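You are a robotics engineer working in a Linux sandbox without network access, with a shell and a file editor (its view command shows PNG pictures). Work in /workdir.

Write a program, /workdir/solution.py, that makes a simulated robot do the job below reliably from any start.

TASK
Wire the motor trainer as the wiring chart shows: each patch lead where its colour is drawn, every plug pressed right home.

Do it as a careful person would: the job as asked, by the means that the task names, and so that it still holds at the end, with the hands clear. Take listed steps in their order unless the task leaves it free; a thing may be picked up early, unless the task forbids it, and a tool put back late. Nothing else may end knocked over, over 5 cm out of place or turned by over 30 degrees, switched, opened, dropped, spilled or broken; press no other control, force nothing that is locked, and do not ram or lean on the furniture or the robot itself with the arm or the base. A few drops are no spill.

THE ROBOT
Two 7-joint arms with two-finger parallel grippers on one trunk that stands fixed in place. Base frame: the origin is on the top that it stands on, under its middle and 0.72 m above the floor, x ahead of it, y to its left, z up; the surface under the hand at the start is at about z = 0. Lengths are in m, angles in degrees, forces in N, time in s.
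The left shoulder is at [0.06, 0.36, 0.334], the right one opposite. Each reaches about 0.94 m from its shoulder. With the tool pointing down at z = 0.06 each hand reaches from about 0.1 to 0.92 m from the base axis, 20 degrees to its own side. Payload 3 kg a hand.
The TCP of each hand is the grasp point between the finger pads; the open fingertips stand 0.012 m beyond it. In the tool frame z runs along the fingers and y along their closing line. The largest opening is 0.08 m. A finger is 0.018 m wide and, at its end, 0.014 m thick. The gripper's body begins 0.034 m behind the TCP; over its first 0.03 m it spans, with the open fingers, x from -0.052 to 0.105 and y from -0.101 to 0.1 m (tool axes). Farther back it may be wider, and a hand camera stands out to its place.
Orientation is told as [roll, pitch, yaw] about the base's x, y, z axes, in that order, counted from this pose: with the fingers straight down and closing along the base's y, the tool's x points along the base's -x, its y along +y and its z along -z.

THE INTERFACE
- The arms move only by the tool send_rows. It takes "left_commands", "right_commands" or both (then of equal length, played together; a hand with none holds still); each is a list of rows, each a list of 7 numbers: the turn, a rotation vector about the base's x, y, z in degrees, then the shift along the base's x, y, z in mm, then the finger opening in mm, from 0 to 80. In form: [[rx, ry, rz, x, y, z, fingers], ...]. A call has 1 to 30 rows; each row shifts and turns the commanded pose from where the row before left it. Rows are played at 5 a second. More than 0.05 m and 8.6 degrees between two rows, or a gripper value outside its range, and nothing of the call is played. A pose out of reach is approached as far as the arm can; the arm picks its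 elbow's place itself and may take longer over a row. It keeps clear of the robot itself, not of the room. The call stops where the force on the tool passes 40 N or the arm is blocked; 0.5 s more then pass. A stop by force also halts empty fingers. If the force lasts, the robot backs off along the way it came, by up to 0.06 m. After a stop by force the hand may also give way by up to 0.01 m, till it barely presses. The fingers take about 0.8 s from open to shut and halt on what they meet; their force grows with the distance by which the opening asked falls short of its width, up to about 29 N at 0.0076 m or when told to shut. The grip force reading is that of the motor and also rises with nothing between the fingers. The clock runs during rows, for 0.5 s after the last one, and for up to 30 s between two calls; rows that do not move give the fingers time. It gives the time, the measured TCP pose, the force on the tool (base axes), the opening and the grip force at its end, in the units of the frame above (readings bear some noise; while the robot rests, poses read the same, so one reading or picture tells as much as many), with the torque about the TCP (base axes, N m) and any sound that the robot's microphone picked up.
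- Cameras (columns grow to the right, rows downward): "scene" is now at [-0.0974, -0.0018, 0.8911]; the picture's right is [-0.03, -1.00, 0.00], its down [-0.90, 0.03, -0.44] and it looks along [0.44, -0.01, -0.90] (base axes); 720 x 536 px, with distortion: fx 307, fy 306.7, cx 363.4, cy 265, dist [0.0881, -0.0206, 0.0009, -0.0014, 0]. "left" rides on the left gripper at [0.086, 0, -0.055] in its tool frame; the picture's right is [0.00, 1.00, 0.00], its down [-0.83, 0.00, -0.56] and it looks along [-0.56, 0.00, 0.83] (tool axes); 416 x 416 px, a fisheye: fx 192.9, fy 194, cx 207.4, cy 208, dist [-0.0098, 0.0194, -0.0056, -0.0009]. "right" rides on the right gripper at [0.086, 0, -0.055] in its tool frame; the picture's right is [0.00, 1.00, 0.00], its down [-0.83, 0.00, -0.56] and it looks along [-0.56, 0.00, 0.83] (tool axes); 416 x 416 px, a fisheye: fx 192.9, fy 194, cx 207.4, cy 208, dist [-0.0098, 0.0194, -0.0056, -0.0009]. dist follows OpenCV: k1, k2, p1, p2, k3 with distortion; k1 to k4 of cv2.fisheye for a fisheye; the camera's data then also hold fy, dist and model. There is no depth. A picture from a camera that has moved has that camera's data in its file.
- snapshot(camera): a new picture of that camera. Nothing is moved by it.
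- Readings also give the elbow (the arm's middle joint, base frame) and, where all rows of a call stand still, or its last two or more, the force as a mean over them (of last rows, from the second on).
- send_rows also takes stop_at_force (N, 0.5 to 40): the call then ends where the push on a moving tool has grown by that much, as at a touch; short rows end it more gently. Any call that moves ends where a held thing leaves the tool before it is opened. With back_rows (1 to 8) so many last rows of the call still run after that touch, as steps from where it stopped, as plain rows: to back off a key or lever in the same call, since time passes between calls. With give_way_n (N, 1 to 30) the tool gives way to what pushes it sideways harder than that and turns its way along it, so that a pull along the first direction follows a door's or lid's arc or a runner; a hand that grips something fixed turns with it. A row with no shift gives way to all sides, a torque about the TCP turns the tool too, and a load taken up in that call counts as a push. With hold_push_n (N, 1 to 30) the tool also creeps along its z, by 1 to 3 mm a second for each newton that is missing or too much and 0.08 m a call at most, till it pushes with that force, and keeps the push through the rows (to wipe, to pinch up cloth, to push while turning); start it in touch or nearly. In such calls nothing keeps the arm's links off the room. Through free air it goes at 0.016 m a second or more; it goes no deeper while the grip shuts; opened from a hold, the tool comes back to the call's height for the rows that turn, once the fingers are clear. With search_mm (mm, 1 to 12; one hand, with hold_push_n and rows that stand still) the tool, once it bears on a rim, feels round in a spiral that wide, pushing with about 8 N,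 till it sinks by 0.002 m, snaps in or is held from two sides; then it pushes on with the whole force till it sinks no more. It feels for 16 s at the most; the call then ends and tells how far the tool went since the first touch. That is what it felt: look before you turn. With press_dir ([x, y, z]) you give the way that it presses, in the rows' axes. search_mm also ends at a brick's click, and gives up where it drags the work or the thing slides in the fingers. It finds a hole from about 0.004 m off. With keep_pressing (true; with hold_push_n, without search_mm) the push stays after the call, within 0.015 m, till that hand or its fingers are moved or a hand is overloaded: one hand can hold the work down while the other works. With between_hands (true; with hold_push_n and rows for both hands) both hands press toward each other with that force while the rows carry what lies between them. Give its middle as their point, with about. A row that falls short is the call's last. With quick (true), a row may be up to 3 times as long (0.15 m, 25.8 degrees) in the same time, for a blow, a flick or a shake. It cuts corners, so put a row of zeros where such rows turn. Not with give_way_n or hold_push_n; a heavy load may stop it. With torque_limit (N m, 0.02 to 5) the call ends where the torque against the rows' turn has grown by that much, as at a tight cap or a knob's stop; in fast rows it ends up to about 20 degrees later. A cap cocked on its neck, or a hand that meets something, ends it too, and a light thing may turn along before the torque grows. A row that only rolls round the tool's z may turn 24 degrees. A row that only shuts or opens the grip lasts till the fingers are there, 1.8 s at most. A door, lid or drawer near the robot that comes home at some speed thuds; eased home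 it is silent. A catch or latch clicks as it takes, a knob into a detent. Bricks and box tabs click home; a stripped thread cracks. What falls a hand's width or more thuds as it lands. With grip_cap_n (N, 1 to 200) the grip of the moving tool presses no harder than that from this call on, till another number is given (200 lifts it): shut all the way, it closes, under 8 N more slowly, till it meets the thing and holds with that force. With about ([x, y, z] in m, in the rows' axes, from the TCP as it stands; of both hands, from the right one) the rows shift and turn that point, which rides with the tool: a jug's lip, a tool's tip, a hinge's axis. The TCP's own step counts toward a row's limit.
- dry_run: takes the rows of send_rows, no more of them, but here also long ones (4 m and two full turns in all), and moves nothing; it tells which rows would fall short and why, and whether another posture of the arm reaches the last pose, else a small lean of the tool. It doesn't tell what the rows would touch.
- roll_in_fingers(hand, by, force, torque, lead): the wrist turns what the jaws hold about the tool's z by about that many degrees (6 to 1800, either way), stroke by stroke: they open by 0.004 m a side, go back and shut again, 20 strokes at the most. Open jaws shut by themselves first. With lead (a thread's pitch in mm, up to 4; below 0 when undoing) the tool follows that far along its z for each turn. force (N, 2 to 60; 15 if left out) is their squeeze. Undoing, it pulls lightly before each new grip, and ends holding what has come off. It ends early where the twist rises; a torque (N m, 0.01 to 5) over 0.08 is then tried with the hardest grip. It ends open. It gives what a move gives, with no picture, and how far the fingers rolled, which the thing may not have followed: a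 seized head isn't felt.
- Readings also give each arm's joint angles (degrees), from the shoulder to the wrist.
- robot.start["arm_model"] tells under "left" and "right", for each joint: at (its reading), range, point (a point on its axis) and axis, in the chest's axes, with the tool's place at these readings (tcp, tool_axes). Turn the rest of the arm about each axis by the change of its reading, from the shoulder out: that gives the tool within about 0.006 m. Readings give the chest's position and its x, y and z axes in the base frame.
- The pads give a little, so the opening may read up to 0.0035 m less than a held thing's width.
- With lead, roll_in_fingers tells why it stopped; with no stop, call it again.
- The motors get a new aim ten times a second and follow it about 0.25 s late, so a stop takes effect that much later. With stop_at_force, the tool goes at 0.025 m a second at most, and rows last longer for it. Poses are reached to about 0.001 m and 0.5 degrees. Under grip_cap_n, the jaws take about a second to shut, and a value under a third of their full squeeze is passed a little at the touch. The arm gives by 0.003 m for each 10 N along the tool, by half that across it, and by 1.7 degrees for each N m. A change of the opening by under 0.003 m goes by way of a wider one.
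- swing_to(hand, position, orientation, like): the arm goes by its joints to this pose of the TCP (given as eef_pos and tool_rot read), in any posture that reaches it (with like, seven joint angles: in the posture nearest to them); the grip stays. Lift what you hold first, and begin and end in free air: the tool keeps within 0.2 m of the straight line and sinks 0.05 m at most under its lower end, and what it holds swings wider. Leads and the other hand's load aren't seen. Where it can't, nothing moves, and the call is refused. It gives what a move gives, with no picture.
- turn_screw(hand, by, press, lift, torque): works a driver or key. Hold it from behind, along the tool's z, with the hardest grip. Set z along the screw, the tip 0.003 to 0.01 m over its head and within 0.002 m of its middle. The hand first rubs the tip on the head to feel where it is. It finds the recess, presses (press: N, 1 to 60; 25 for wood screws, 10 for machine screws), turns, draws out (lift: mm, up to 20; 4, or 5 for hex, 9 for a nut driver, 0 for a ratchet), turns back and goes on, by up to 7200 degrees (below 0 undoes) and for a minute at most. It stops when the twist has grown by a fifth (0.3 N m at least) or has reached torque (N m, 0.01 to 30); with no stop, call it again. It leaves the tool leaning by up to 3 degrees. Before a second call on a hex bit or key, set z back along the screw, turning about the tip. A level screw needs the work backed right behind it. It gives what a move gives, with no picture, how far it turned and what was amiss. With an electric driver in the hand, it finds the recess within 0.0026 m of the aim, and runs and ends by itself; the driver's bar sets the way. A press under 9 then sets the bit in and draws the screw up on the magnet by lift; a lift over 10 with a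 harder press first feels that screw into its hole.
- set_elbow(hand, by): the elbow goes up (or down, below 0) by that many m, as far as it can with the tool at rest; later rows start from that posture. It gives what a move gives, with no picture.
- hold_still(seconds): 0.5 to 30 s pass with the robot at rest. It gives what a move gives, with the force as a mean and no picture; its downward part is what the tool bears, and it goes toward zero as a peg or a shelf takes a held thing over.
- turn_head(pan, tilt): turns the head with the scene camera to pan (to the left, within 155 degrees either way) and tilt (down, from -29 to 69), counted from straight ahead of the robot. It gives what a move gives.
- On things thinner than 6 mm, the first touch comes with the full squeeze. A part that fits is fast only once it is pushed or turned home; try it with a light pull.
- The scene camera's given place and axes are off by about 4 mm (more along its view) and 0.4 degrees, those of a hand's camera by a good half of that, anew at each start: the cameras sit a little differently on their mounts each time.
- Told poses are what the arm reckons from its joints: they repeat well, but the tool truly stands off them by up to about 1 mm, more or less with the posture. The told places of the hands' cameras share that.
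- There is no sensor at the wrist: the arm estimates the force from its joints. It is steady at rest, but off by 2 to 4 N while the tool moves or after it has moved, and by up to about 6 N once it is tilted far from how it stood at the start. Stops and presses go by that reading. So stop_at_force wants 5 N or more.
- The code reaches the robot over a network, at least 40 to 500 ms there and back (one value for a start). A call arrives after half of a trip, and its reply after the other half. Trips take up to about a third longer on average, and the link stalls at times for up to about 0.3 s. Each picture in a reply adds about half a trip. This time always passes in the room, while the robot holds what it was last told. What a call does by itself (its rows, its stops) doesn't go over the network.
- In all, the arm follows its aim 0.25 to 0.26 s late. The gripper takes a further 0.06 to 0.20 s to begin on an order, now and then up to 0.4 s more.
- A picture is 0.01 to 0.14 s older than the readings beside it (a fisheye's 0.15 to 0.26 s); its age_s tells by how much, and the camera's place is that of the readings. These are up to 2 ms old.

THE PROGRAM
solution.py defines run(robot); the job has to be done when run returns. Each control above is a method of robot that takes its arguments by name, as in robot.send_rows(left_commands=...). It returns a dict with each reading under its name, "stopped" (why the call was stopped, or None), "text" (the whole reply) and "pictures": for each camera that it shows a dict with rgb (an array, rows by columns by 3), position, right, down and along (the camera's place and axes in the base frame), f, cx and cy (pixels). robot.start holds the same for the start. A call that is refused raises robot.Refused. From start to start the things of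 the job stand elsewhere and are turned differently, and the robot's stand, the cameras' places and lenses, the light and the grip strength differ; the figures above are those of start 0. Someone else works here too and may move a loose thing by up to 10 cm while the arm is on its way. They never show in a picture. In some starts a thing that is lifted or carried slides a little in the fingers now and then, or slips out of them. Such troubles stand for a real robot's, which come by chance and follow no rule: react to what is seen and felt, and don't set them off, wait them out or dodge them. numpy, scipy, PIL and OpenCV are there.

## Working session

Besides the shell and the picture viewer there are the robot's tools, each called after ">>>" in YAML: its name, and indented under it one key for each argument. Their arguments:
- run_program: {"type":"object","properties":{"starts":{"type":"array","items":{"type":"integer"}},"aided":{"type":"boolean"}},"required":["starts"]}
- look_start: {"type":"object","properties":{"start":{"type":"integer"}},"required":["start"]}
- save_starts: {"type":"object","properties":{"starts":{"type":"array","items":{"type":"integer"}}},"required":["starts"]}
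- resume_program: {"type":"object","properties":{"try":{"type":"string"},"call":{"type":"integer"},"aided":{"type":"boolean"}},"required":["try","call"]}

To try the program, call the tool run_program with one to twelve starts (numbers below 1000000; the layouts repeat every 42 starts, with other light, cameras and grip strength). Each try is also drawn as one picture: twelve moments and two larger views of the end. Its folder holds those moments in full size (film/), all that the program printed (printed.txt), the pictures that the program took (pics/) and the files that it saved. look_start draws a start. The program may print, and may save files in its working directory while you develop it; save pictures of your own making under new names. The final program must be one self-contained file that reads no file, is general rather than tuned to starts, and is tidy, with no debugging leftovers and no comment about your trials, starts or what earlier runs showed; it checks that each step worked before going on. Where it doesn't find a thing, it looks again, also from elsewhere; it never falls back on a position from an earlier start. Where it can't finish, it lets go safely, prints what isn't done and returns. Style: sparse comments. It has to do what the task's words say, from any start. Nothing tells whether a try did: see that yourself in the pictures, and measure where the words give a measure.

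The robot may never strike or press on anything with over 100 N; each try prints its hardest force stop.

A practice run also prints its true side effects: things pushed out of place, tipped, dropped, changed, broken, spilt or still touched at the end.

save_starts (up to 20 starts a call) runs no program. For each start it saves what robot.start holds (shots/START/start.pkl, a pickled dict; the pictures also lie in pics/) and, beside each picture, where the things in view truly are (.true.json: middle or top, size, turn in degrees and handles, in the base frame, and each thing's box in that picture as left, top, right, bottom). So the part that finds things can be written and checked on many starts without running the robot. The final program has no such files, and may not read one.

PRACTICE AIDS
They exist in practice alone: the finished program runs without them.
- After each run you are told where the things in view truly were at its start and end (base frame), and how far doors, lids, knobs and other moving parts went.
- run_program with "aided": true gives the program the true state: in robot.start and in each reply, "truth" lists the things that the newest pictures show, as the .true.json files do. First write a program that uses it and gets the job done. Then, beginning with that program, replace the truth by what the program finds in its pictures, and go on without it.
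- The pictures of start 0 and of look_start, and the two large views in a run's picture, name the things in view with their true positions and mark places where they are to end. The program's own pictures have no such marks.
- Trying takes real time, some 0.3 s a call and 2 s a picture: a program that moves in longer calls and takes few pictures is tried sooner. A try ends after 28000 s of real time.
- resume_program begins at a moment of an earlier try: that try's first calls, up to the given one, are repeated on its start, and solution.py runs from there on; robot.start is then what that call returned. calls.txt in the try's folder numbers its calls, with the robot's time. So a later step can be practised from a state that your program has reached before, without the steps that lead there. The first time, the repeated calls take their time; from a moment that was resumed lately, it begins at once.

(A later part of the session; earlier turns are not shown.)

```bash
cd /workdir && sed -n 1,420p src/d_task.py
```

```text
PARKED = np.radians([25, -20, -90, 103, -18, 82, 0])
HOLD, LEAN, STANDOFF = 0.021, 15.0, 0.06
TABLE = flat_grid(np.arange(0.04, 0.62, 0.0015), np.arange(-0.44, 0.52, 0.0015), 0.003)
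Grasp = namedtuple("Grasp", "cost hand q p R gap down plug")


def holding(held, face, pin, side):
    """The tool pose that puts a held plug at (face, pin), with the fingers closing along `side`."""
    R = frame(pin, side) @ frame(held.pin, Y).T
    return face - R @ held.face, R


def moved(plug, p, R):
    return Plug(p + R @ plug.face, R @ plug.pin, plug.score)


def relative(plug, p, R):
    return Plug((plug.face - p) @ R, plug.pin @ R, plug.score)


def finger_corners(gap):
    return np.array([(x, s * y, 0.012) for x in (-0.009, 0.009) for s in (-1, 1) for y in (gap / 2, gap / 2 + 0.014)])


UPRIGHT = Plug(HOLD * turn(Y, LEAN) @ Z, turn(Y, LEAN) @ Z)


class Job(Mover):
    def __init__(self, robot):
        super().__init__(robot)
        self.cameras = {name: Camera() for name in ("scene", *HANDS)}
        self.wiring = {}
        self.trainer_for = {}
        self.loose = {colour: [] for colour in COLOURS}
        self.strewn = {colour: np.zeros(TABLE.shape[:2], bool) for colour in COLOURS}
        self.views = []
        self.held = {}
        self.width = {}
        self.missed = []
        self.tangled = {colour: set() for colour in COLOURS}
        self.tries = dict.fromkeys(COLOURS, 0)

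    # Looking

    def view_of(self, picture, name):
        arms = [self.arms[h].spheres(self.joints(h)[None], self.gap(h)) for h in HANDS]
        robot = np.concatenate([centres[0] for centres, _ in arms]), np.concatenate([radii for _, radii in arms])
        return View(picture, self.cameras[name], robot).survey(self.room)

    def look(self, name):
        return self.view_of(self.robot.snapshot(camera=name)["pictures"][name], name)

    def parked(self, hand):
        return norm(self.pose(hand)[0] - self.arms[hand].fk(PARKED[None])[0][0]) < 0.02

    def park(self, hand):
        if not self.parked(hand):
            self.swing(hand, PARKED, floor=0.2)

    def look_from(self, hand, q):
        self.park(OTHER[hand])
        self.swing(hand, q, floor=0.17)
        self.settle(hand)
        return self.look(hand)

    def viewpoint(self, target, away=0.24, along=-Z, earlier=()):
        """A hand and a posture from which its camera sees the target well, and not as it was seen before."""
        poses, costs = [], []
        for _ in range(300):
            sight = unit(along + np.r_[self.rng.normal(size=2) * 0.35, 0])
            R = frame(sight, heading(self.rng.uniform(0, 360))) @ turn(Y, self.rng.uniform(0, 28))
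            eye = target - away * sight
            if self.room.distance(target + np.linspace(0.2, 1, 10)[:, None] * (eye - target)).min() > 0.003:
                repeat = max([0] + [1 - norm(unit(target - view.position) - sight) / 0.5 for view in earlier])
                poses.append((eye - R @ [0.086, 0, -0.055], R))
                costs.append(8 * (1 - sight @ unit(along)) + 2 * (1 + R[2, 2]) + 0.4 * R[0, 0] + 3 * repeat)
        order = np.argsort(costs)
        for batch in (order[:10], order[10:40], order[40:120]):
            best = (np.inf, None, None)
            for hand in HANDS if len(batch) else ():
                Q, cost = self.postures(hand, [poses[i] for i in batch], other=PARKED)
                cost += np.array(costs)[batch] + 0.5 * self.parked(hand)
                if cost.min() < best[0]:
                    best = (cost.min(), hand, Q[cost.argmin()])
            if best[1]:
                return best[1:]
        raise Trouble("no place to look from")

    def study(self):
        """Finds the trainer and the chart, reads the chart and measures the cameras on the sockets."""
        room = self.room
        view = self.view_of(self.robot.start["pictures"]["scene"], "scene")
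        for head in (None, None, (0, 60), (10, 52), (-10, 66)):
            room.trainer = find_trainer(view)
            if room.trainer is not None:
                learn_white(view, room)
            room.chart = find_chart(view)
            if self.parked("left") and room.trainer is not None and room.chart is not None:
                self.wiring = read_chart(view.survey(room), room.chart)
                if self.wiring:
                    break
            for hand in HANDS:
                if room.chart is None:
                    self.shift(hand, Z * max(0.36 - self.pose(hand)[0][2], 0))
                self.park(hand)
            if head:
                self.now = self.robot.turn_head(pan=head[0], tilt=head[1])
            view = self.look("scene")
        else:
            raise Trouble("the trainer or its chart could not be made out")
        for hand in HANDS:
            self.measure_camera(hand)
        room.trainer = np.mean(list(self.trainer_for.values()), 0)
        for colour in COLOURS:
            self.loose[colour] = []
        for side in (1, -1):
            self.views = self.views[-1:]
            self.survey(room.on_trainer((-0.06, 0.23 * side), 0), away=0.27)
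            for colour in COLOURS:
                if len(self.loose[colour]) < 2:
                    self.loose[colour] += self.search(colour, self.loose[colour])

    def measure_camera(self, hand):
        side = 1 if hand == "left" else -1
        views = []
        for yaw, pitch, height in ((0, 20, 0.17), (-60 * side, 20, 0.15), (0, 0, 0.15), (80 * side, 20, 0.15),
                                   (30, 10, 0.2), (-30, 10, 0.2), (0, 25, 0.14)):
            poses = []
            for change in (0, 15, -15, 30, -30):
                R = turn(Z, self.room.trainer[2] + yaw + change) @ turn(Y, pitch) @ DOWN
                for back in (0.01 + 0.002 * (20 - pitch), -0.02):
                    poses.append((self.room.on_trainer((0, 0), height) - back * unit(R[:, 0] * [1, 1, 0]), R))
            Q, cost = self.postures(hand, poses, other=PARKED)
            cost += 0.15 * np.arange(len(poses))
            if np.isfinite(cost.min()):
                views.append(self.look_from(hand, Q[cost.argmin()]))
            if len(views) >= 4:
                seen = find_trainer(views[0])
                pose = calibrate(views, self.room.trainer if seen is None else seen)
                if pose is not None:
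                    self.room.trainer = self.trainer_for[hand] = pose
                    learn_white(views[0], self.room)
                    self.views = [views[0].survey(self.room)]
                    return
        raise Trouble(f"the {hand} camera does not show the sockets")

    def survey(self, target, **options):
        view = self.look_from(*self.viewpoint(target, earlier=self.views, **options))
        self.views = self.views[-2:] + [view]
        self.note_cords(view)

    def note_cords(self, view):
        """Marks where on the table each colour lies."""
        near = norm(TABLE - view.position) < 0.36
        near[near] = view.sees(TABLE[near]) & (self.room.trainer_distance(TABLE[near]) > 0.003)
        for colour in COLOURS:
            marks = np.zeros(near.shape, np.uint8)
            marks[near] = view.read(view.likeness(colour), TABLE[near]) > (0.1 if colour == "black" else -0.3)
            _, parts, stats, _ = cv2.connectedComponentsWithStats(marks)
            lead = stats[:, cv2.CC_STAT_AREA] > (70 if colour == "black" else 8)
            lead[parts[cv2.distanceTransform(marks, cv2.DIST_L2, 3) > 7]] = False
            self.strewn[colour][near] = (lead[parts] & (marks > 0))[near]

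    def inspect(self):
        """Looks at the sockets from three sides and notes which hold their plugs. Returns those that stand proud."""
        views, proud = [], []
        for along in ((0.25, -0.75, -1), (0.7, 0, -1), (0.25, 0.75, -1)):
            with suppress(Trouble):
                place = self.viewpoint(self.room.on_trainer((0, 0)), 0.24, np.array(along), views)
                views.append(self.look_from(*place))
        heights = np.arange(0, 0.014, 0.001)
        for colour, names in self.wiring.items():
            for name in names:
                socket = self.room.socket(name)
                clues = [(v, v.likeness(colour)) for v in views if unit(v.position - socket)[2] < 0.93]
                if clues:
                    total, most = plug_evidence(clues, socket + heights[:, None] * Z, np.tile(-Z, (len(heights), 1)))
                    fit = total / (most + 0.2)
                    note(name, colour, round(fit.max(), 2), fit.argmax(), round(most[0], 2))
                    if fit.max() < -0.1:
                        self.room.filled.pop(name, None)
                    elif fit.max() > 0.25:
                        self.room.filled[name] = colour
                        if fit.max() > fit[:4].max() + 0.06:
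                            proud.append(name)
        self.views = views
        return proud

    def seated(self, colour):
        return [name for name in self.wiring[colour] if name in self.room.filled]

    def cord_length(self, colour):
        return max(CORD, 2.25 * norm(np.subtract(*(SOCKETS[name] for name in self.wiring[colour]))))

    def hanging(self, colour):
        """The height at which a lead is carried with its other plug hanging clear of everything."""
        return self.cord_length(colour) + 0.17

    def search(self, colour, known=()):
        seated = [Plug(self.room.socket(name), -Z) for name in self.seated(colour)]
        known = [*known, *seated]

        def within(P):
            ok = (P[:, 1] > -0.42) & (P[:, 0] > 0.02) & (norm(P[:, :2] - self.room.trainer[:2]) < 0.6)
            for plug in known:
                ok &= norm(P - plug.middle) < self.cord_length(colour) + 0.06
            return ok

        return find_plugs(self.views, colour, self.room, within, 2 - len(known), known)

    def locate(self, colour):
        """Looks for a lead's loose plugs, first where they were last seen and then all round."""
        seated = self.seated(colour)
        places = [self.room.on_trainer(xy, z) for xy, z in (
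            ((-0.03, 0.22), 0), ((-0.03, -0.22), 0), ((0, 0), 0.04), ((-0.17, 0), 0), ((0.08, 0.2), 0),
            ((0.08, -0.2), 0), ((-0.12, 0.35), 0), ((-0.1, -0.33), 0))]
        marks = TABLE[self.strewn[colour]]
        if self.loose[colour]:
            last = np.mean([plug.middle for plug in self.loose[colour]], 0) * [1, 1, 0]
        else:
            last = np.median(marks, 0) if len(marks) else places[0]
        if seated:
            socket = self.room.socket(seated[0]) * [1, 1, 0]
            last = socket + unit(last - socket) * min(norm(last - socket), 0.85 * self.cord_length(colour))
        found = []
        for target in [last, last] + sorted(places, key=lambda place: norm(place - last)):
            if found:
                target = found[0].middle
            try:
                self.survey(target)
            except Trouble:
                continue
            before, found = found, self.search(colour)
            if len(found) + len(seated) == 2 or (found and before):
                break
        self.loose[colour] = found
        return found

    def overlaid(self, colour):
        """How much the cords of other loose leads lie across this one."""
        under = self.strewn[colour]
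        gaps = np.zeros_like(under)
        for angle in np.radians(np.arange(0, 180, 15)):
            ends = [np.round(n * np.array([np.cos(angle), np.sin(angle)])).astype(int) for n in (4, 7)]
            gaps |= np.all([np.roll(under, s * end, (0, 1)) for end in ends for s in (1, -1)], 0)
        return sum((gaps & ~under & self.strewn[c]).sum() for c in COLOURS if c != colour and not self.seated(c))

    def crossing(self, colour):
        """The loose leads that touch this one."""
        near = cv2.dilate(self.strewn[colour].astype(np.uint8), np.ones((3, 3), np.uint8)) > 0
        return {c for c in COLOURS if c != colour and not self.seated(c) and (near & self.strewn[c]).sum() > 2}

    # Picking up

    def grasp_poses(self, colour, plug, towing):
        """Ways to take a plug from the side that leave room for the fingers, with their costs."""
        u = plug.pin
        if not towing and u[2] < -0.4 and min(plug.at(PIN)[2], self.room.trainer_distance(plug.at(PIN))) < 0.012:
            return []
        downward = frame(u, -Z if abs(u[2]) < 0.97 else X)[:, 0]
        rolls = [0] if plug.at(0.01)[2] < 0.009 else [0, 15, -15, 35, -35, 60, -60, 90, -90]
        if towing:
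            styles = list(product((1, -1), (0, -12, -24, -36, 12, 24, 36, 48)))
        else:
            styles = [(1, lean) for lean in (0, -10, -20, -32, 6, 12, 20, 27)] + [(-1, lean) for lean in (-8, -18, -32)]
        rows = []
        for roll, (way, lean), bite in product(rolls, styles, (0.007, 0.0054, 0.0044, 0.0036, 0.003)):
            down = turn(u, roll) @ downward
            c, s = np.cos(np.radians(lean)), np.sin(np.radians(lean))
            R = frame(c * down + s * u, way * u)
            lowest = plug.face + (bite - 0.012 * c - 0.009 * abs(s)) * down
            spots = [(0.003 + 0.009 * c - 0.012 * s + (bite + RADIUS) * max(s / c, 0), (0.022, 0.015, 0.01))]
            spots += [(along - 0.009 * s, (0.024, 0.017)) for along in (-0.006, -0.02) if towing]
            cost = abs(lean) / 25 + abs(roll) / 60 + (0.007 - bite) * 100 + (0 if towing or way > 0 else 0.5)
            rows += [(cost + (gaps[0] - gap) * 50 + 0.4 * (towing and along > 0), lowest + along * u, R, gap, down)
                     for along, gaps in spots for gap in gaps]
        others = [other.at(np.arange(0.012, -0.03, -0.004)) for plugs in self.loose.values() for other in plugs
                  if 0.006 < norm(other.middle - plug.middle) < 0.1]
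        others = np.concatenate(others + [np.full((1, 3), 9.0)])
        cords = TABLE[np.any([self.strewn[c] for c in COLOURS if c != colour and not self.seated(c)]
                             + [np.zeros_like(self.strewn[colour])], 0)]
        cords = cords[norm(cords - plug.face) < 0.06]
        shapes = {gap: (hand_spheres(gap)[FINGERS], finger_corners(gap)) for gap in {row[3] for row in rows}}
        cost, p, R, gap = (np.array([row[i] for row in rows]) for i in range(4))
        balls, corners = (np.array([shapes[g][i] for g in gap]) for i in range(2))
        P, tips = (p[:, None] + a[..., :3] @ np.swapaxes(R, 1, 2) for a in (balls, corners))
        floor = np.minimum(tips[..., 2], self.room.trainer_distance(tips)).min(1)
        free = (self.room.distance(P) - balls[..., 3]).min(1)
        beside = (norm(P[:, :, None] - others).min(2) - balls[..., 3] - RADIUS).min(1)
        local = np.abs((cords - p[:, None]) @ R)
        caught = ((local[..., 0] < 0.01) & (local[..., 1] < gap[:, None] / 2 + 0.014) & (local[..., 2] < 0.014)).sum(1)
        cost += np.maximum(0.003 - beside, 0) * 200 + 2 * ramp(caught, 2, 12)
        for point in self.missed:
            cost += 2.5 * (norm(p - point) < 0.009)
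        cost[(floor < 0.0007) | (free < 0.0012) | (beside < -0.001)] = np.inf
        best = {}
        for i in np.argsort(cost)[:np.isfinite(cost).sum()]:
            best.setdefault(R[i].tobytes(), (cost[i], *rows[i][1:]))
        return list(best.values())

    def plan_grasp(self, colour, plug, hands, towing=False):
        options = self.grasp_poses(colour, plug, towing)[:24]
        best = None
        for hand in hands if options else ():
            Q, costs = self.postures(hand, [o[1:3] for o in options], gap=0.022, other=PARKED)
            costs += [o[0] for o in options]
            for i in np.argsort(costs)[:np.isfinite(costs).sum()]:
                _, p, R, gap, down = options[i]
                q = self.follow(hand, Q[i], p - 0.06 * down, R)
                if q is not None and self.clearance(hand, q[None], gap, PARKED)[0] > 0.003:
                    if best is None or costs[i] < best.cost:
                        best = Grasp(costs[i], hand, q, p, R, gap, down, plug)
                    break
        return best

    def aim_at(self, colour, grasp, towing):
        """Takes a last look from just above the plug and corrects the grasp."""
        hand = grasp.hand
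        for _ in range(3):
            self.go_above(grasp)
            self.settle(hand)
            view = self.look(hand)
            clues = [(v, v.likeness(colour)) for v in self.views[-2:] + [view]]
            plug = fit_plug(clues, grasp.plug, self.room)
            total, most = plug_evidence(clues[-1:], plug.face[None], plug.pin[None])
            if total[0] < 0.45 * max(most[0], 0.5):
                self.views = [view]
                self.loose[colour] = self.search(colour)
                if not self.loose[colour]:
                    raise Trouble(f"the {colour} plug is not where it was")
                plug = min(self.loose[colour], key=lambda p: norm(p.face - grasp.plug.face))
            self.loose[colour] = [p for p in self.loose[colour] if norm(p.middle - plug.middle) > 0.01] + [plug]
            before, grasp = grasp, self.plan_grasp(colour, plug, [hand], towing)
            if grasp is None:
                self.missed.append(before.p)
                raise Trouble(f"no room to take the {colour} plug")
            if norm(grasp.p - before.p) < 0.015 and np.abs(grasp.q - before.q)[3:].max() < 0.5:
                return grasp
        raise Trouble(f"the {colour} plug could not be made out")

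    def go_above(self, grasp):
        self.park(OTHER[grasp.hand])
        if abs(self.opening[grasp.hand] - grasp.gap) > 0.001:
            self.grip(grasp.hand, grasp.gap)
        self.swing(grasp.hand, grasp.q, floor=0.15)

    def pick(self, colour, grasp, height):
        hand, plug = grasp.hand, grasp.plug
        self.views = []
        self.missed.append(grasp.p)
        self.line(hand, grasp.p - 0.022 * grasp.down, grasp.R, grasp.gap)
        if self.line(hand, grasp.p, stop_at_force=7):
            if norm(self.pose(hand)[0] - grasp.p) > 0.002:
                raise Trouble(f"the fingers met something beside the {colour} plug")
            self.shift(hand, -0.0007 * grasp.down)
        width = self.width[hand] = self.grip(hand, 0)
        held = relative(plug, *self.pose(hand))
        by_pin = held.face @ held.pin < -0.005
        if not (0.0014 < width < 0.0052 if by_pin else 0.008 < width < 0.0135):
            raise Trouble(f"the {colour} plug was missed")
        self.missed.pop()
        self.loose[colour] = [other for other in self.loose[colour] if other is not plug]
        self.held[hand] = Plug(held.face * [1, 0, 1], unit(held.pin * [1, 0, 1]))
        self.shift(hand, -0.04 * grasp.down)
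        self.rise(hand, height)
        self.check_hold(hand)

    def drag_by_cord(self, colour):
        """Draws a lead whose plugs cannot be taken to a better place."""
        marks = TABLE[self.strewn[colour]]
        target = np.median(marks, 0) if len(marks) > 60 else self.room.on_trainer((0, 0))
        self.views = []
        for _ in range(3):
            self.survey(target, away=0.22)
        grasps = [self.plan_grasp(colour, piece, HANDS) for piece in find_cord(self.views, colour, self.room, self.rng)]
        if not any(grasps):
            raise Trouble(f"the {colour} lead cannot be taken anywhere")
        grasp = min(filter(None, grasps), key=lambda grasp: grasp.cost)
        self.go_above(grasp)
        self.pick(colour, grasp, 0.16)
        self.loose[colour] = []
        self.put_down(colour, grasp.hand)

    def check_hold(self, hand):
        if self.gap(hand) < 0.001:
            del self.held[hand]
            raise Trouble("a plug slipped out of the fingers")
        if abs(self.gap(hand) - self.width[hand]) > 0.002:
            raise Trouble("a plug slid in the fingers")

    # Laying down

    def tether(self, colour):
        """The point that the far end of the cord is tied to, and how far from it a hand may go."""
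        if self.seated(colour):
            return dict(anchor=self.room.socket(self.seated(colour)[0]) + 0.045 * Z,
                        reach=self.cord_length(colour) - 0.04)
        return {}

    def good_places(self, colour, places, ahead=0.03):
        """Of pairs of a cost and a lying plug, yields the plugs that are clear of things and easy to take."""
        cords = np.any([self.strewn[c] for c in COLOURS if c != colour], 0)
        free = cv2.distanceTransform((~cords).astype(np.uint8), cv2.DIST_L2, 3) * 0.0015
        ranked = []
        for cost, plug in places:
            P = plug.at(np.arange(ahead, -0.05, -0.01))
            if (P[:, :2] > (0.12, -0.41)).all() and (P[:, :2] < (0.55, 0.45)).all() and self.room.distance(P).min() > 0.03:
                i, j = np.round((P - TABLE[0, 0])[:, :2] / 0.0015).astype(int).T
                ranked.append((cost + 3 * ramp(free[i, j], 0.035, 0.005).mean(), plug))
        ranked = sorted(ranked, key=lambda pair: pair[0])
        for first in range(0, 70, 10):
            grasps = [(cost, self.plan_grasp(colour, plug, HANDS)) for cost, plug in ranked[first:first + 10]]
            rated = [(cost + 0.5 * grasp.cost, grasp.plug) for cost, grasp in grasps if grasp]
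            yield from (plug for _, plug in sorted(rated, key=lambda pair: pair[0]))

    def put_down(self, colour, hand):
        """Lays the held plug where it is easy to take by its pin."""
        held, tether = self.held[hand], self.tether(colour)
```

```bash
cd /workdir && sed -n 421,834p src/d_task.py
```

```text
        here = moved(held, *self.pose(hand))
        root = tether["anchor"] if tether else self.loose[colour][0].at(-BODY) if self.loose[colour] else here.at(-0.15)
        places = []
        for _ in range(500):
            way = heading(self.rng.uniform(0, 360))
            away = self.rng.uniform(0.1, self.cord_length(colour) - (0.06 if tether else -0.12))
            face, bend = root * [1, 1, 0] + away * way + RADIUS * Z, self.rng.uniform(-60, 60)
            plug = Plug(face, turn(Z, bend) @ way)
            cramped = ramp(norm((face - self.arms[hand].points[1])[:2]), 0.38, 0.28)
            places.append((4 * norm(face - here.face) + (bend / 60) ** 2 + 0.3 * norm(plug.pin - here.pin) + cramped, plug))
        for place in self.good_places(colour, places):
            side = np.cross(Z, place.pin)
            poses = [holding(held, place.face, turn(side, dip) @ place.pin, sign * side)
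                     for dip in sorted(range(-90, 91, 15), key=abs) for sign in (1, -1)]
            p, R = next((pose for pose in poses if pose[1][2, 2] < -0.8), min(poses, key=lambda pose: pose[1][2, 2]))
            ends = np.r_[finger_corners(0.02), held.at(np.array([PIN, 0, -BODY]))] @ R.T + p
            p = p + Z * (0.002 - (ends[:, 2] - np.r_[[0] * 8, 0.002, RADIUS, RADIUS]).min())
            (q,), (cost,) = self.postures(hand, [(p, R)], gap=0.02, other=PARKED)
            height = max(self.pose(hand)[0][2] * (not tether), 0.12)
            descent = [(p + t * (height - p[2]) * Z, R) for t in (1, 0.75, 0.5, 0.25, 0)]
            q = self.lead_in(hand, descent, q, gap=0.02) if np.isfinite(cost) else None
            if q is not None and self.route(hand, q, floor=height - 0.05, **tether):
                self.swing(hand, q, floor=height - 0.05, **tether)
                self.line(hand, p + 0.015 * Z, R)
                self.line(hand, p, stop_at_force=7)
                self.loose[colour].append(place)
                self.let_go(hand, 0.14)
                return
        raise Trouble(f"no place to lay the {colour} plug")

    def trail(self, colour, hand, socket):
        """Lets the hanging plug down beside the trainer and draws it straight on the way to the socket."""
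        target, length = self.room.socket(socket) * [1, 1, 0], self.cord_length(colour)
        places = []
        for yaw, away in product(range(0, 360, 10), (0.19, 0.21, 0.23)):
            plug = Plug(target + away * heading(yaw) + RADIUS * Z, heading(yaw))
            way = target + SOCKET_TOP * Z + np.arange(0.01, 0.15, 0.02)[:, None] * plug.pin
            crowded = sum(ramp(norm(self.room.socket(name) - way).min(), 0.04, 0.015)
                          for name in NAMES if name != socket)
            near = ramp(self.room.trainer_distance(plug.at(-BODY - CONE)), 0.1, 0.04)
            if self.room.distance(plug.at(0.09)) > 0.03 and -0.4 < plug.at(0.07)[1] < 0.45:
                places.append((10 * (away - 0.19) + 1.5 * near + crowded, plug))
        for place in self.good_places(colour, places, ahead=0.07):
            away = norm((place.face - target)[:2])
            low = np.sqrt(max((length - 0.04) ** 2 - away ** 2, 0.125 ** 2))
            steps = ((away + 0.065, self.hanging(colour)), (away + 0.065, length + 0.05), (away + 0.04, length - 0.06),
                     (away - 0.08, low), (0, low), (0, 0.136))
            for R, q in self.plan_insertion(hand, socket, place.pin):
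                points = [target + d * place.pin + z * Z for d, z in steps]
                q = self.lead_in(hand, [(p, R) for p in points], q)
                if q is not None and self.route(hand, q, self.hanging(colour) - 0.06):
                    self.swing(hand, q, floor=self.hanging(colour) - 0.06)
                    self.check_hold(hand)
                    self.through(hand, points[1:], step=0.018)
                    self.loose[colour] = [place]
                    return R
        raise Trouble(f"no room to let the {colour} lead down")

    # Handing over

    def taking_pose(self, plug, R, roll, back=0.0):
        """The pose that takes a plug by its body, rolled about it from the side opposite to the tool R."""
        R = frame(plug.pin, turn(plug.pin, roll) @ R[:, 2]) @ turn(Y, -LEAN)
        return plug.at(-HOLD) - back * R[:, 2], R

    def taking_roll(self, giver):
        """Crossed hands pass a plug most exactly, but not every grip leaves room for that."""
        own, other, rooms = hand_spheres(0.012), hand_spheres(0.026), {}
        for roll in (90, 50, 25):
            p, R = self.taking_pose(self.held[giver], np.eye(3), roll)
            apart = norm((p + other[:, :3] @ R.T)[:, None] - own[:, :3]) - other[:, 3:] - own[:, 3]
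            rooms[roll] = min(apart[~FINGERS].min(), apart[:, ~FINGERS].min(), 0.009)
        return max(rooms, key=rooms.get)

    def plan_meeting(self, colour, giver):
        """Postures in which the giver shows the plug's rear end to the other hand."""
        taker, rng, tether = OTHER[giver], self.rng, self.tether(colour)
        length, held, roll = self.cord_length(colour), self.held[giver], self.taking_roll(giver)
        dip = 44 + 0.5 * np.degrees(np.arcsin(held.pin[2]))
        floor = 0.12 if tether else self.hanging(colour) - 0.08
        for _ in range(6):
            options = []
            while len(options) < 200:
                if tether:
                    face = tether["anchor"] + rng.uniform((-0.08, -0.14, 0.06), (0.16, 0.14, 0.15))
                else:
                    face = self.room.on_trainer((0, 0), floor + 0.06) + rng.uniform((0, -0.08, 0), (0.09, 0.08, 0.04))
                way = turn(Z, (90 if giver == "left" else -90) + rng.uniform(-45, 45))
                way = way @ turn(Y, dip + rng.uniform(-13, 13)) @ turn(X, rng.uniform(-30, 30))
                plug = Plug(face, way[:, 0])
                if tether and norm(plug.at(-0.07) - tether["anchor"]) > length - 0.09:
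                    continue
                give = min((holding(held, face, plug.pin, s * way[:, 1]) for s in (1, -1)), key=lambda pose: pose[1][2, 2])
                sign = rng.choice((1, -1))
                takes = [self.taking_pose(plug, give[1], sign * angle, back)
                         for angle, back in ((roll, 0), (roll, STANDOFF), (90, STANDOFF))]
                cost = 0.3 * takes[2][1][0, 0]
                for hand, (p, R) in ((giver, give), (taker, takes[0])):
                    wrist = p - 0.3 * R[:, 2]
                    cost += 15 * max(0.38 - norm(wrist - self.arms[hand].points[1]), 0) + 1 + R[2, 2]
                    cost += 20 * max(0.12 - self.room.distance(np.array([wrist, p - 0.07 * R[:, 2]])).min(), 0)
                options.append((cost, give, takes, sign))
            options = sorted(options, key=lambda option: option[0])[:45]
            Q, cost = self.postures(giver, [o[1] for o in options], other=PARKED)
            Q2, cost2 = self.postures(taker, [o[2][0] for o in options], gap=0.026, other=False)
            cost += cost2 + [0.5 * o[0] for o in options]
            for i in np.argsort(cost)[:np.isfinite(cost).sum()]:
                _, (p, R), takes, sign = options[i]
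                path, back = self.trace(taker, Q2[i], takes[1:]), self.follow(giver, Q[i], p - 0.06 * R[:, 2], R)
                if path is not None and back is not None and self.clearance(taker, path, 0.026, Q[i], True).min() > 0.008:
                    if self.route(giver, Q[i], floor, **tether):
                        return Q[i], floor, path[-1], sign * roll
        raise Trouble("no place for the hands to meet")

    def see_in_hand(self, view, colour, hand):
        """Where the plug sits in a hand that holds its pin. The pads keep it in the tool's middle plane."""
        held, (p, R) = self.held[hand], self.pose(hand)
        view.dark[:] = 0
        clues, across = [(view, view.likeness(colour))], np.cross(held.pin, Y)

        def unpack(x):
            U = np.cos(x[:, 2:]) * held.pin + np.sin(x[:, 2:]) * across
            return p + (held.at(0.01) + (x[:, :1] - 0.01) * U + x[:, 1:2] * np.cross(U, Y)) @ R.T, U @ R.T

        for spread in np.array([(0.003, 0.003, 0.25), (0.004, 0.005, 1.2)]):
            def score(x, blur):
                return plug_evidence(clues, *unpack(x), blur)[0] - 0.01 * ((x / spread) ** 2).sum(1)

            x, _ = climb(lambda x: score(x, 0.002), np.zeros(3), spread, 6, 300)
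            x, _ = climb(lambda x: score(x, 0), x, (0.001, 0.001, 0.08), 7, 80)
            F, U = unpack(x[None])
            total, most = plug_evidence(clues, F, U)
            note("in hand", x, total[0] / max(most[0], 0.3))
            if total[0] > 0.35 * max(most[0], 0.3):
                self.held[hand] = relative(Plug(F[0], U[0]), p, R)
                if abs(x[2]) > 0.45:
                    raise Trouble(f"the {colour} plug has turned in the fingers")
                return Plug(F[0], U[0])
        raise Trouble(f"the {colour} plug is not to be seen in the hand")

    def hand_over(self, colour, giver):
        taker = OTHER[giver]
        q, floor, ready, roll = self.plan_meeting(colour, giver)
        self.swing(giver, q, floor=floor, **self.tether(colour))
        self.check_hold(giver)
        self.grip(taker, 0.026)
        self.swing(taker, ready, floor=0.17)
        self.settle(taker)
        self.check_hold(giver)
        plug = self.see_in_hand(self.look(taker), colour, giver)
        note("roll", roll)
        if abs(roll) < 90:
            self.line(taker, *self.taking_pose(plug, self.pose(giver)[1], roll, STANDOFF))
        p, R = self.taking_pose(plug, self.pose(giver)[1], roll)
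        self.line(taker, p - 0.032 * R[:, 2], R)
        if self.line(taker, p, stop_at_force=8):
            raise Trouble("the hands met something")
        self.width[taker] = self.grip(taker, 0)
        if not 0.009 < self.width[taker] < 0.0128:
            raise Trouble(f"the {colour} plug was not taken over")
        self.held[taker] = UPRIGHT
        del self.held[giver]
        self.grip(giver, 0.022)
        self.shift(giver, -0.06 * self.aim[giver][1][:, 2])
        self.park(giver)
        self.check_hold(taker)

    # Plugging in

    def plan_insertion(self, hand, socket, cord=np.zeros(3)):
        """Turns of the tool that suit a socket, best first, each with the posture high over it."""
        poses = [holding(UPRIGHT, self.room.socket(socket), -Z, heading(yaw)) for yaw in range(0, 360, 15)]
        Q, cost = self.postures(hand, poses, gap=0.02, other=PARKED, skip=socket)
        cost += [0.3 * R[:, 0] @ cord for _, R in poses]
        plans = [(poses[i][1], self.follow(hand, Q[i], poses[i][0] + 0.08 * Z, poses[i][1]))
                 for i in np.argsort(cost)[:min(np.isfinite(cost).sum(), 6)]]
        return [plan for plan in plans if plan[1] is not None]

    def room_to_feel(self, socket, points, R):
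        """Whether the fingers keep clear of other plugs with the TCP at these points."""
        fingers = hand_spheres(0.011)[FINGERS]
        return (self.room.distance(points[:, None] + fingers[:, :3] @ R.T, socket) - fingers[:, 3]).min(1) > 0.002

    def feel_home(self, hand, socket, R):
        """Where the TCP stands when the held plug is right home. The pin feels that height on the bare face."""
        home = self.home(hand, socket, R)
        self.line(hand, home + (PIN + 0.012) * Z, R, rest=1)
        view = self.look(hand)
        _, saturation, value = view.shade()
        ring = np.array([heading(angle) for angle in range(0, 360, 20)])
        spots = self.room.socket(socket) + 0.014 * ring[:, None] + 0.005 * ring
        bare = view.read(value - 2 * saturation, spots).min(1)
        bare += 3 * self.room_to_feel(socket, home + PIN * Z + 0.014 * ring, R)
        heights = []
        for _ in range(2):
            way = ring[bare.argmax()]
            bare -= ring @ way > 0.5
            self.line(hand, home + 0.014 * way + (PIN + 0.012) * Z)
            if not self.shift(hand, -0.022 * Z, step=0.0015, stop_at_force=6):
                raise Trouble("the held plug does not reach the trainer")
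            heights.append(self.pose(hand)[0][2] - PIN_FELT)
            self.shift(hand, 0.008 * Z)
        note("felt", np.array(heights) - home[2])
        return np.r_[home[:2], min(heights)]

    def press(self, hand, home):
        """Presses down until the plug bears, feeling for the hole if need be. Tells whether it went right home."""
        self.line(hand, home + (PIN + 0.005) * Z)
        self.line(hand, home - 0.011 * Z, stop_at_force=15)
        heard = self.now["text"]
        note("short", self.pose(hand)[0] - home, "snap" in heard)
        if self.pose(hand)[0][2] > home[2] + 0.01:
            self.send(hand, [[0] * 7] * 3, hold_push_n=14, search_mm=5, press_dir=[0, 0, -1])
            self.aim[hand] = self.pose(hand)
            heard += self.now["text"]
            note("short", self.pose(hand)[0] - home, "snap" in heard)
        if 0.0006 < self.pose(hand)[0][2] - home[2] < 0.01:
            self.line(hand, np.r_[self.pose(hand)[0][:2], home[2] - 0.011], stop_at_force=15)
            heard += self.now["text"]
            note("short", self.pose(hand)[0] - home, "snap" in heard)
        if "snap" in heard and self.pose(hand)[0][2] < home[2] + 0.0012:
            return True
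        self.line(hand, np.r_[self.pose(hand)[0][:2], home[2] + PIN + 0.003], step=0.008)
        return False

    def sweep(self, hand, socket, home, radius):
        """Draws the held plug's pin round a socket to push cords off it."""
        over, R = home + PIN * Z, self.aim[hand][1]
        points = [over]
        for angle in range(0, 600, 20):
            ray = over + np.linspace(0, radius * min(angle / 200, 1), 12)[:, None] * heading(angle)
            points.append(ray[max(np.cumprod(self.room_to_feel(socket, ray, R)).sum() - 1, 0)])
        self.through(hand, [*points, over + 0.003 * Z], step=0.008)

    def home(self, hand, socket, R):
        """Where the TCP stands when the plug that it holds is right home."""
        face = place_layout(self.trainer_for[hand])[NAMES.index(socket)]
        return np.r_[face[:2], SOCKET_TOP] - R @ UPRIGHT.face

    def go_over(self, hand, socket, cord=np.zeros(3), **limits):
        for R, q in self.plan_insertion(hand, socket, cord):
            if self.route(hand, q, **limits):
                self.swing(hand, q, **limits)
                return R
        raise Trouble(f"no room over socket {socket}")

    def insert(self, colour, hand, socket):
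        """Plugs in the held plug. Where a cord keeps it from going home, that is swept aside."""
        limits = dict(floor=0.12, **self.tether(colour))
        if self.seated(colour):
            R = self.go_over(hand, socket, unit(limits["anchor"] - self.room.socket(socket)), **limits)
        else:
            R = self.trail(colour, hand, socket)
        for _ in range(3):
            self.check_hold(hand)
            home = self.feel_home(hand, socket, R)
            for radius in (0, 0.018, 0.03):
                self.check_hold(hand)
                if radius:
                    self.sweep(hand, socket, home, radius)
                    self.look(hand)
                if self.press(hand, home):
                    self.room.filled[socket] = colour
                    self.tries[colour] = 0
                    return self.let_go(hand, self.loop_height(colour))
            self.rise(hand, 0.15)
            R = self.go_over(hand, socket, 6 * R[:, 0], **limits)
        raise Trouble(f"the {colour} plug did not go into socket {socket}")

    def plug_anew(self, socket):
        """Pulls a plug out and puts it in again. If the lead's other plug is loose, it comes to lie elsewhere."""
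        colour = self.room.filled[socket]
        hands = [hand for hand in HANDS[::1 if SOCKETS[socket][1] > 0 else -1] if self.plan_insertion(hand, socket)]
        if not hands:
            raise Trouble(f"no room over socket {socket}")
        hand = hands[0]
        self.park(OTHER[hand])
        self.grip(hand, 0.02)
        home = self.home(hand, socket, self.go_over(hand, socket, floor=0.17))
        self.line(hand, home + 0.04 * Z)
        self.line(hand, home + 0.002 * Z, stop_at_force=8)
        self.width[hand] = self.grip(hand, 0)
        if self.width[hand] < 0.006:
            del self.room.filled[socket]
        if not 0.009 < self.width[hand] < 0.0135:
            raise Trouble(f"the plug in socket {socket} was missed")
        self.shift(hand, 0.03 * Z, step=0.005)
        del self.room.filled[socket]
        self.held[hand], self.loose[colour] = UPRIGHT, []
        self.rise(hand, 0.13 if self.seated(colour) else self.hanging(colour))
        self.insert(colour, hand, socket)

    def loop_height(self, colour):
        """The height over which the fingers cannot catch in a plugged lead."""
        return 0.13 + self.cord_length(colour) / 2

    def let_go(self, hand, height):
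        self.held.pop(hand, None)
        self.aim[hand] = self.pose(hand)
        self.grip(hand, 0.02)
        self.shift(hand, 0.04 * Z)
        self.rise(hand, height)
        self.settle(hand)
        self.views = [self.look(hand)]

    # The whole job

    def seat_plug(self, colour):
        plugs, seated = self.locate(colour), self.seated(colour)
        note(colour, [(p.face, p.pin, round(p.score, 2)) for p in plugs], self.crossing(colour))
        self.tangled[colour] = self.crossing(colour) & self.tangled[colour] if seated else self.crossing(colour)
        if seated and self.waiting(colour):
            return
        free = [name for name in self.wiring[colour] if name not in self.room.filled]
        options = []
        for plug in plugs:
            socket = min(free, key=lambda name: norm(self.room.socket(name) - plug.face) - 3 * abs(SOCKETS[name][1]))
            grasp = self.plan_grasp(colour, plug, [hand for hand in HANDS if self.plan_insertion(OTHER[hand], socket)])
            options += [(grasp.cost, grasp, socket)] if grasp else []
        if min([np.inf] + [option[0] for option in options]) > 3:
            grasps = [self.plan_grasp(colour, plug, HANDS, towing=True) for plug in plugs]
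            options += [(grasp.cost + 2, grasp, None) for grasp in grasps if grasp]
        cost, grasp, socket = min(options, key=lambda option: option[0], default=(np.inf, None, None))
        note("cost", cost, socket)
        self.tries[colour] += 1
        if grasp is None or self.tries[colour] % 4 == 0 or (seated and cost > 7):
            return self.plug_anew(seated[0]) if seated else self.drag_by_cord(colour)
        grasp = self.aim_at(colour, grasp, towing=socket is None)
        self.pick(colour, grasp, 0.11 if seated or socket is None else self.hanging(colour))
        if socket is None:
            return self.put_down(colour, grasp.hand)
        self.hand_over(colour, grasp.hand)
        self.insert(colour, OTHER[grasp.hand], socket)

    def waiting(self, colour):
        """Whether a loose lead hangs on this half-plugged one. Closing the loop now would trap it."""
        return bool(self.seated(colour)) and any(not self.seated(c) and self.tries[c] < 6 for c in self.tangled[colour])

    def withdraw(self, hand):
        """Opens a hand, backs it away and parks it, as far as that can be done."""
        self.held.pop(hand, None)
        if self.parked(hand):
            return
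        self.aim[hand] = p, R = self.pose(hand)
        if self.opening[hand] == 0:
            self.grip(hand, self.gap(hand) + 0.008)
        for way in (-R[:, 2], Z - R[:, 2], Z):
            q = self.follow(hand, self.joints(hand), p + 0.05 * unit(way), R)
            if q is not None and np.diff(self.clearance(hand, np.array([self.joints(hand), q])))[0] > -0.002:
                with suppress(Trouble):
                    self.shift(hand, 0.05 * unit(way))
                break
        for height in (0.26, 0.33, 0.4):
            with suppress(Trouble):
                self.rise(hand, height)
                return self.park(hand)
        with suppress(Trouble):
            self.shift(hand, Z * max(0.4 - self.pose(hand)[0][2], 0))
        with suppress(Trouble):
            self.hop(hand, PARKED)

    def recover(self, colour):
        """Frees the hands after a step has failed."""
        for hand in sorted(HANDS, key=lambda h: h in self.held):
            if hand in self.held and self.gap(hand) > 0.001:
                self.aim[hand] = self.pose(hand)
                with suppress(Trouble):
                    self.put_down(colour, hand)
            self.withdraw(hand)
        self.views = []

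    def urgency(self, colour):
        """Lower for the lead that should be seen to sooner."""
        if self.seated(colour):
            return 5 if self.waiting(colour) else 0.3 * self.tries[colour] - 1
        places = [plug.face for plug in self.loose[colour]]
        away = self.room.trainer_distance(np.array(places)).mean() if places else 0.5
        wanted = any(self.waiting(c) and colour in self.tangled[c] for c in COLOURS)
        return away + 0.5 * ramp(self.overlaid(colour), 3, 12) + 0.15 * self.tries[colour] - wanted

    def attempt(self, colour, step, *arguments):
        try:
            step(*arguments)
        except Trouble as trouble:
            print(trouble)
            self.recover(colour)

    def work(self):
        self.study()
        note(self.wiring, self.room.trainer, self.room.chart, {c: len(p) for c, p in self.loose.items()})
        redone, checked = set(), False
        for _ in range(70):
            todo = [colour for colour in COLOURS if len(self.seated(colour)) < 2 and self.tries[colour] < 10]
            if todo:
                note({c: (int(self.overlaid(c)), self.crossing(c), round(float(self.urgency(c)), 2)) for c in todo})
                colour, checked = min(todo, key=self.urgency), False
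                self.attempt(colour, self.seat_plug, colour)
            elif checked:
                break
            else:
                proud = [name for name in self.inspect() if name not in redone]
                for name in proud:
                    self.attempt(self.room.filled[name], self.plug_anew, name)
                redone, checked = redone | set(proud), not proud
        for hand in HANDS:
            self.withdraw(hand)
        self.look("scene")
        for colour, names in self.wiring.items():
            if len(self.seated(colour)) < 2:
                print(f"Not done: the {colour} lead does not join {names[0]} and {names[1]}.")


def run(robot):
    Job(robot).work()
```

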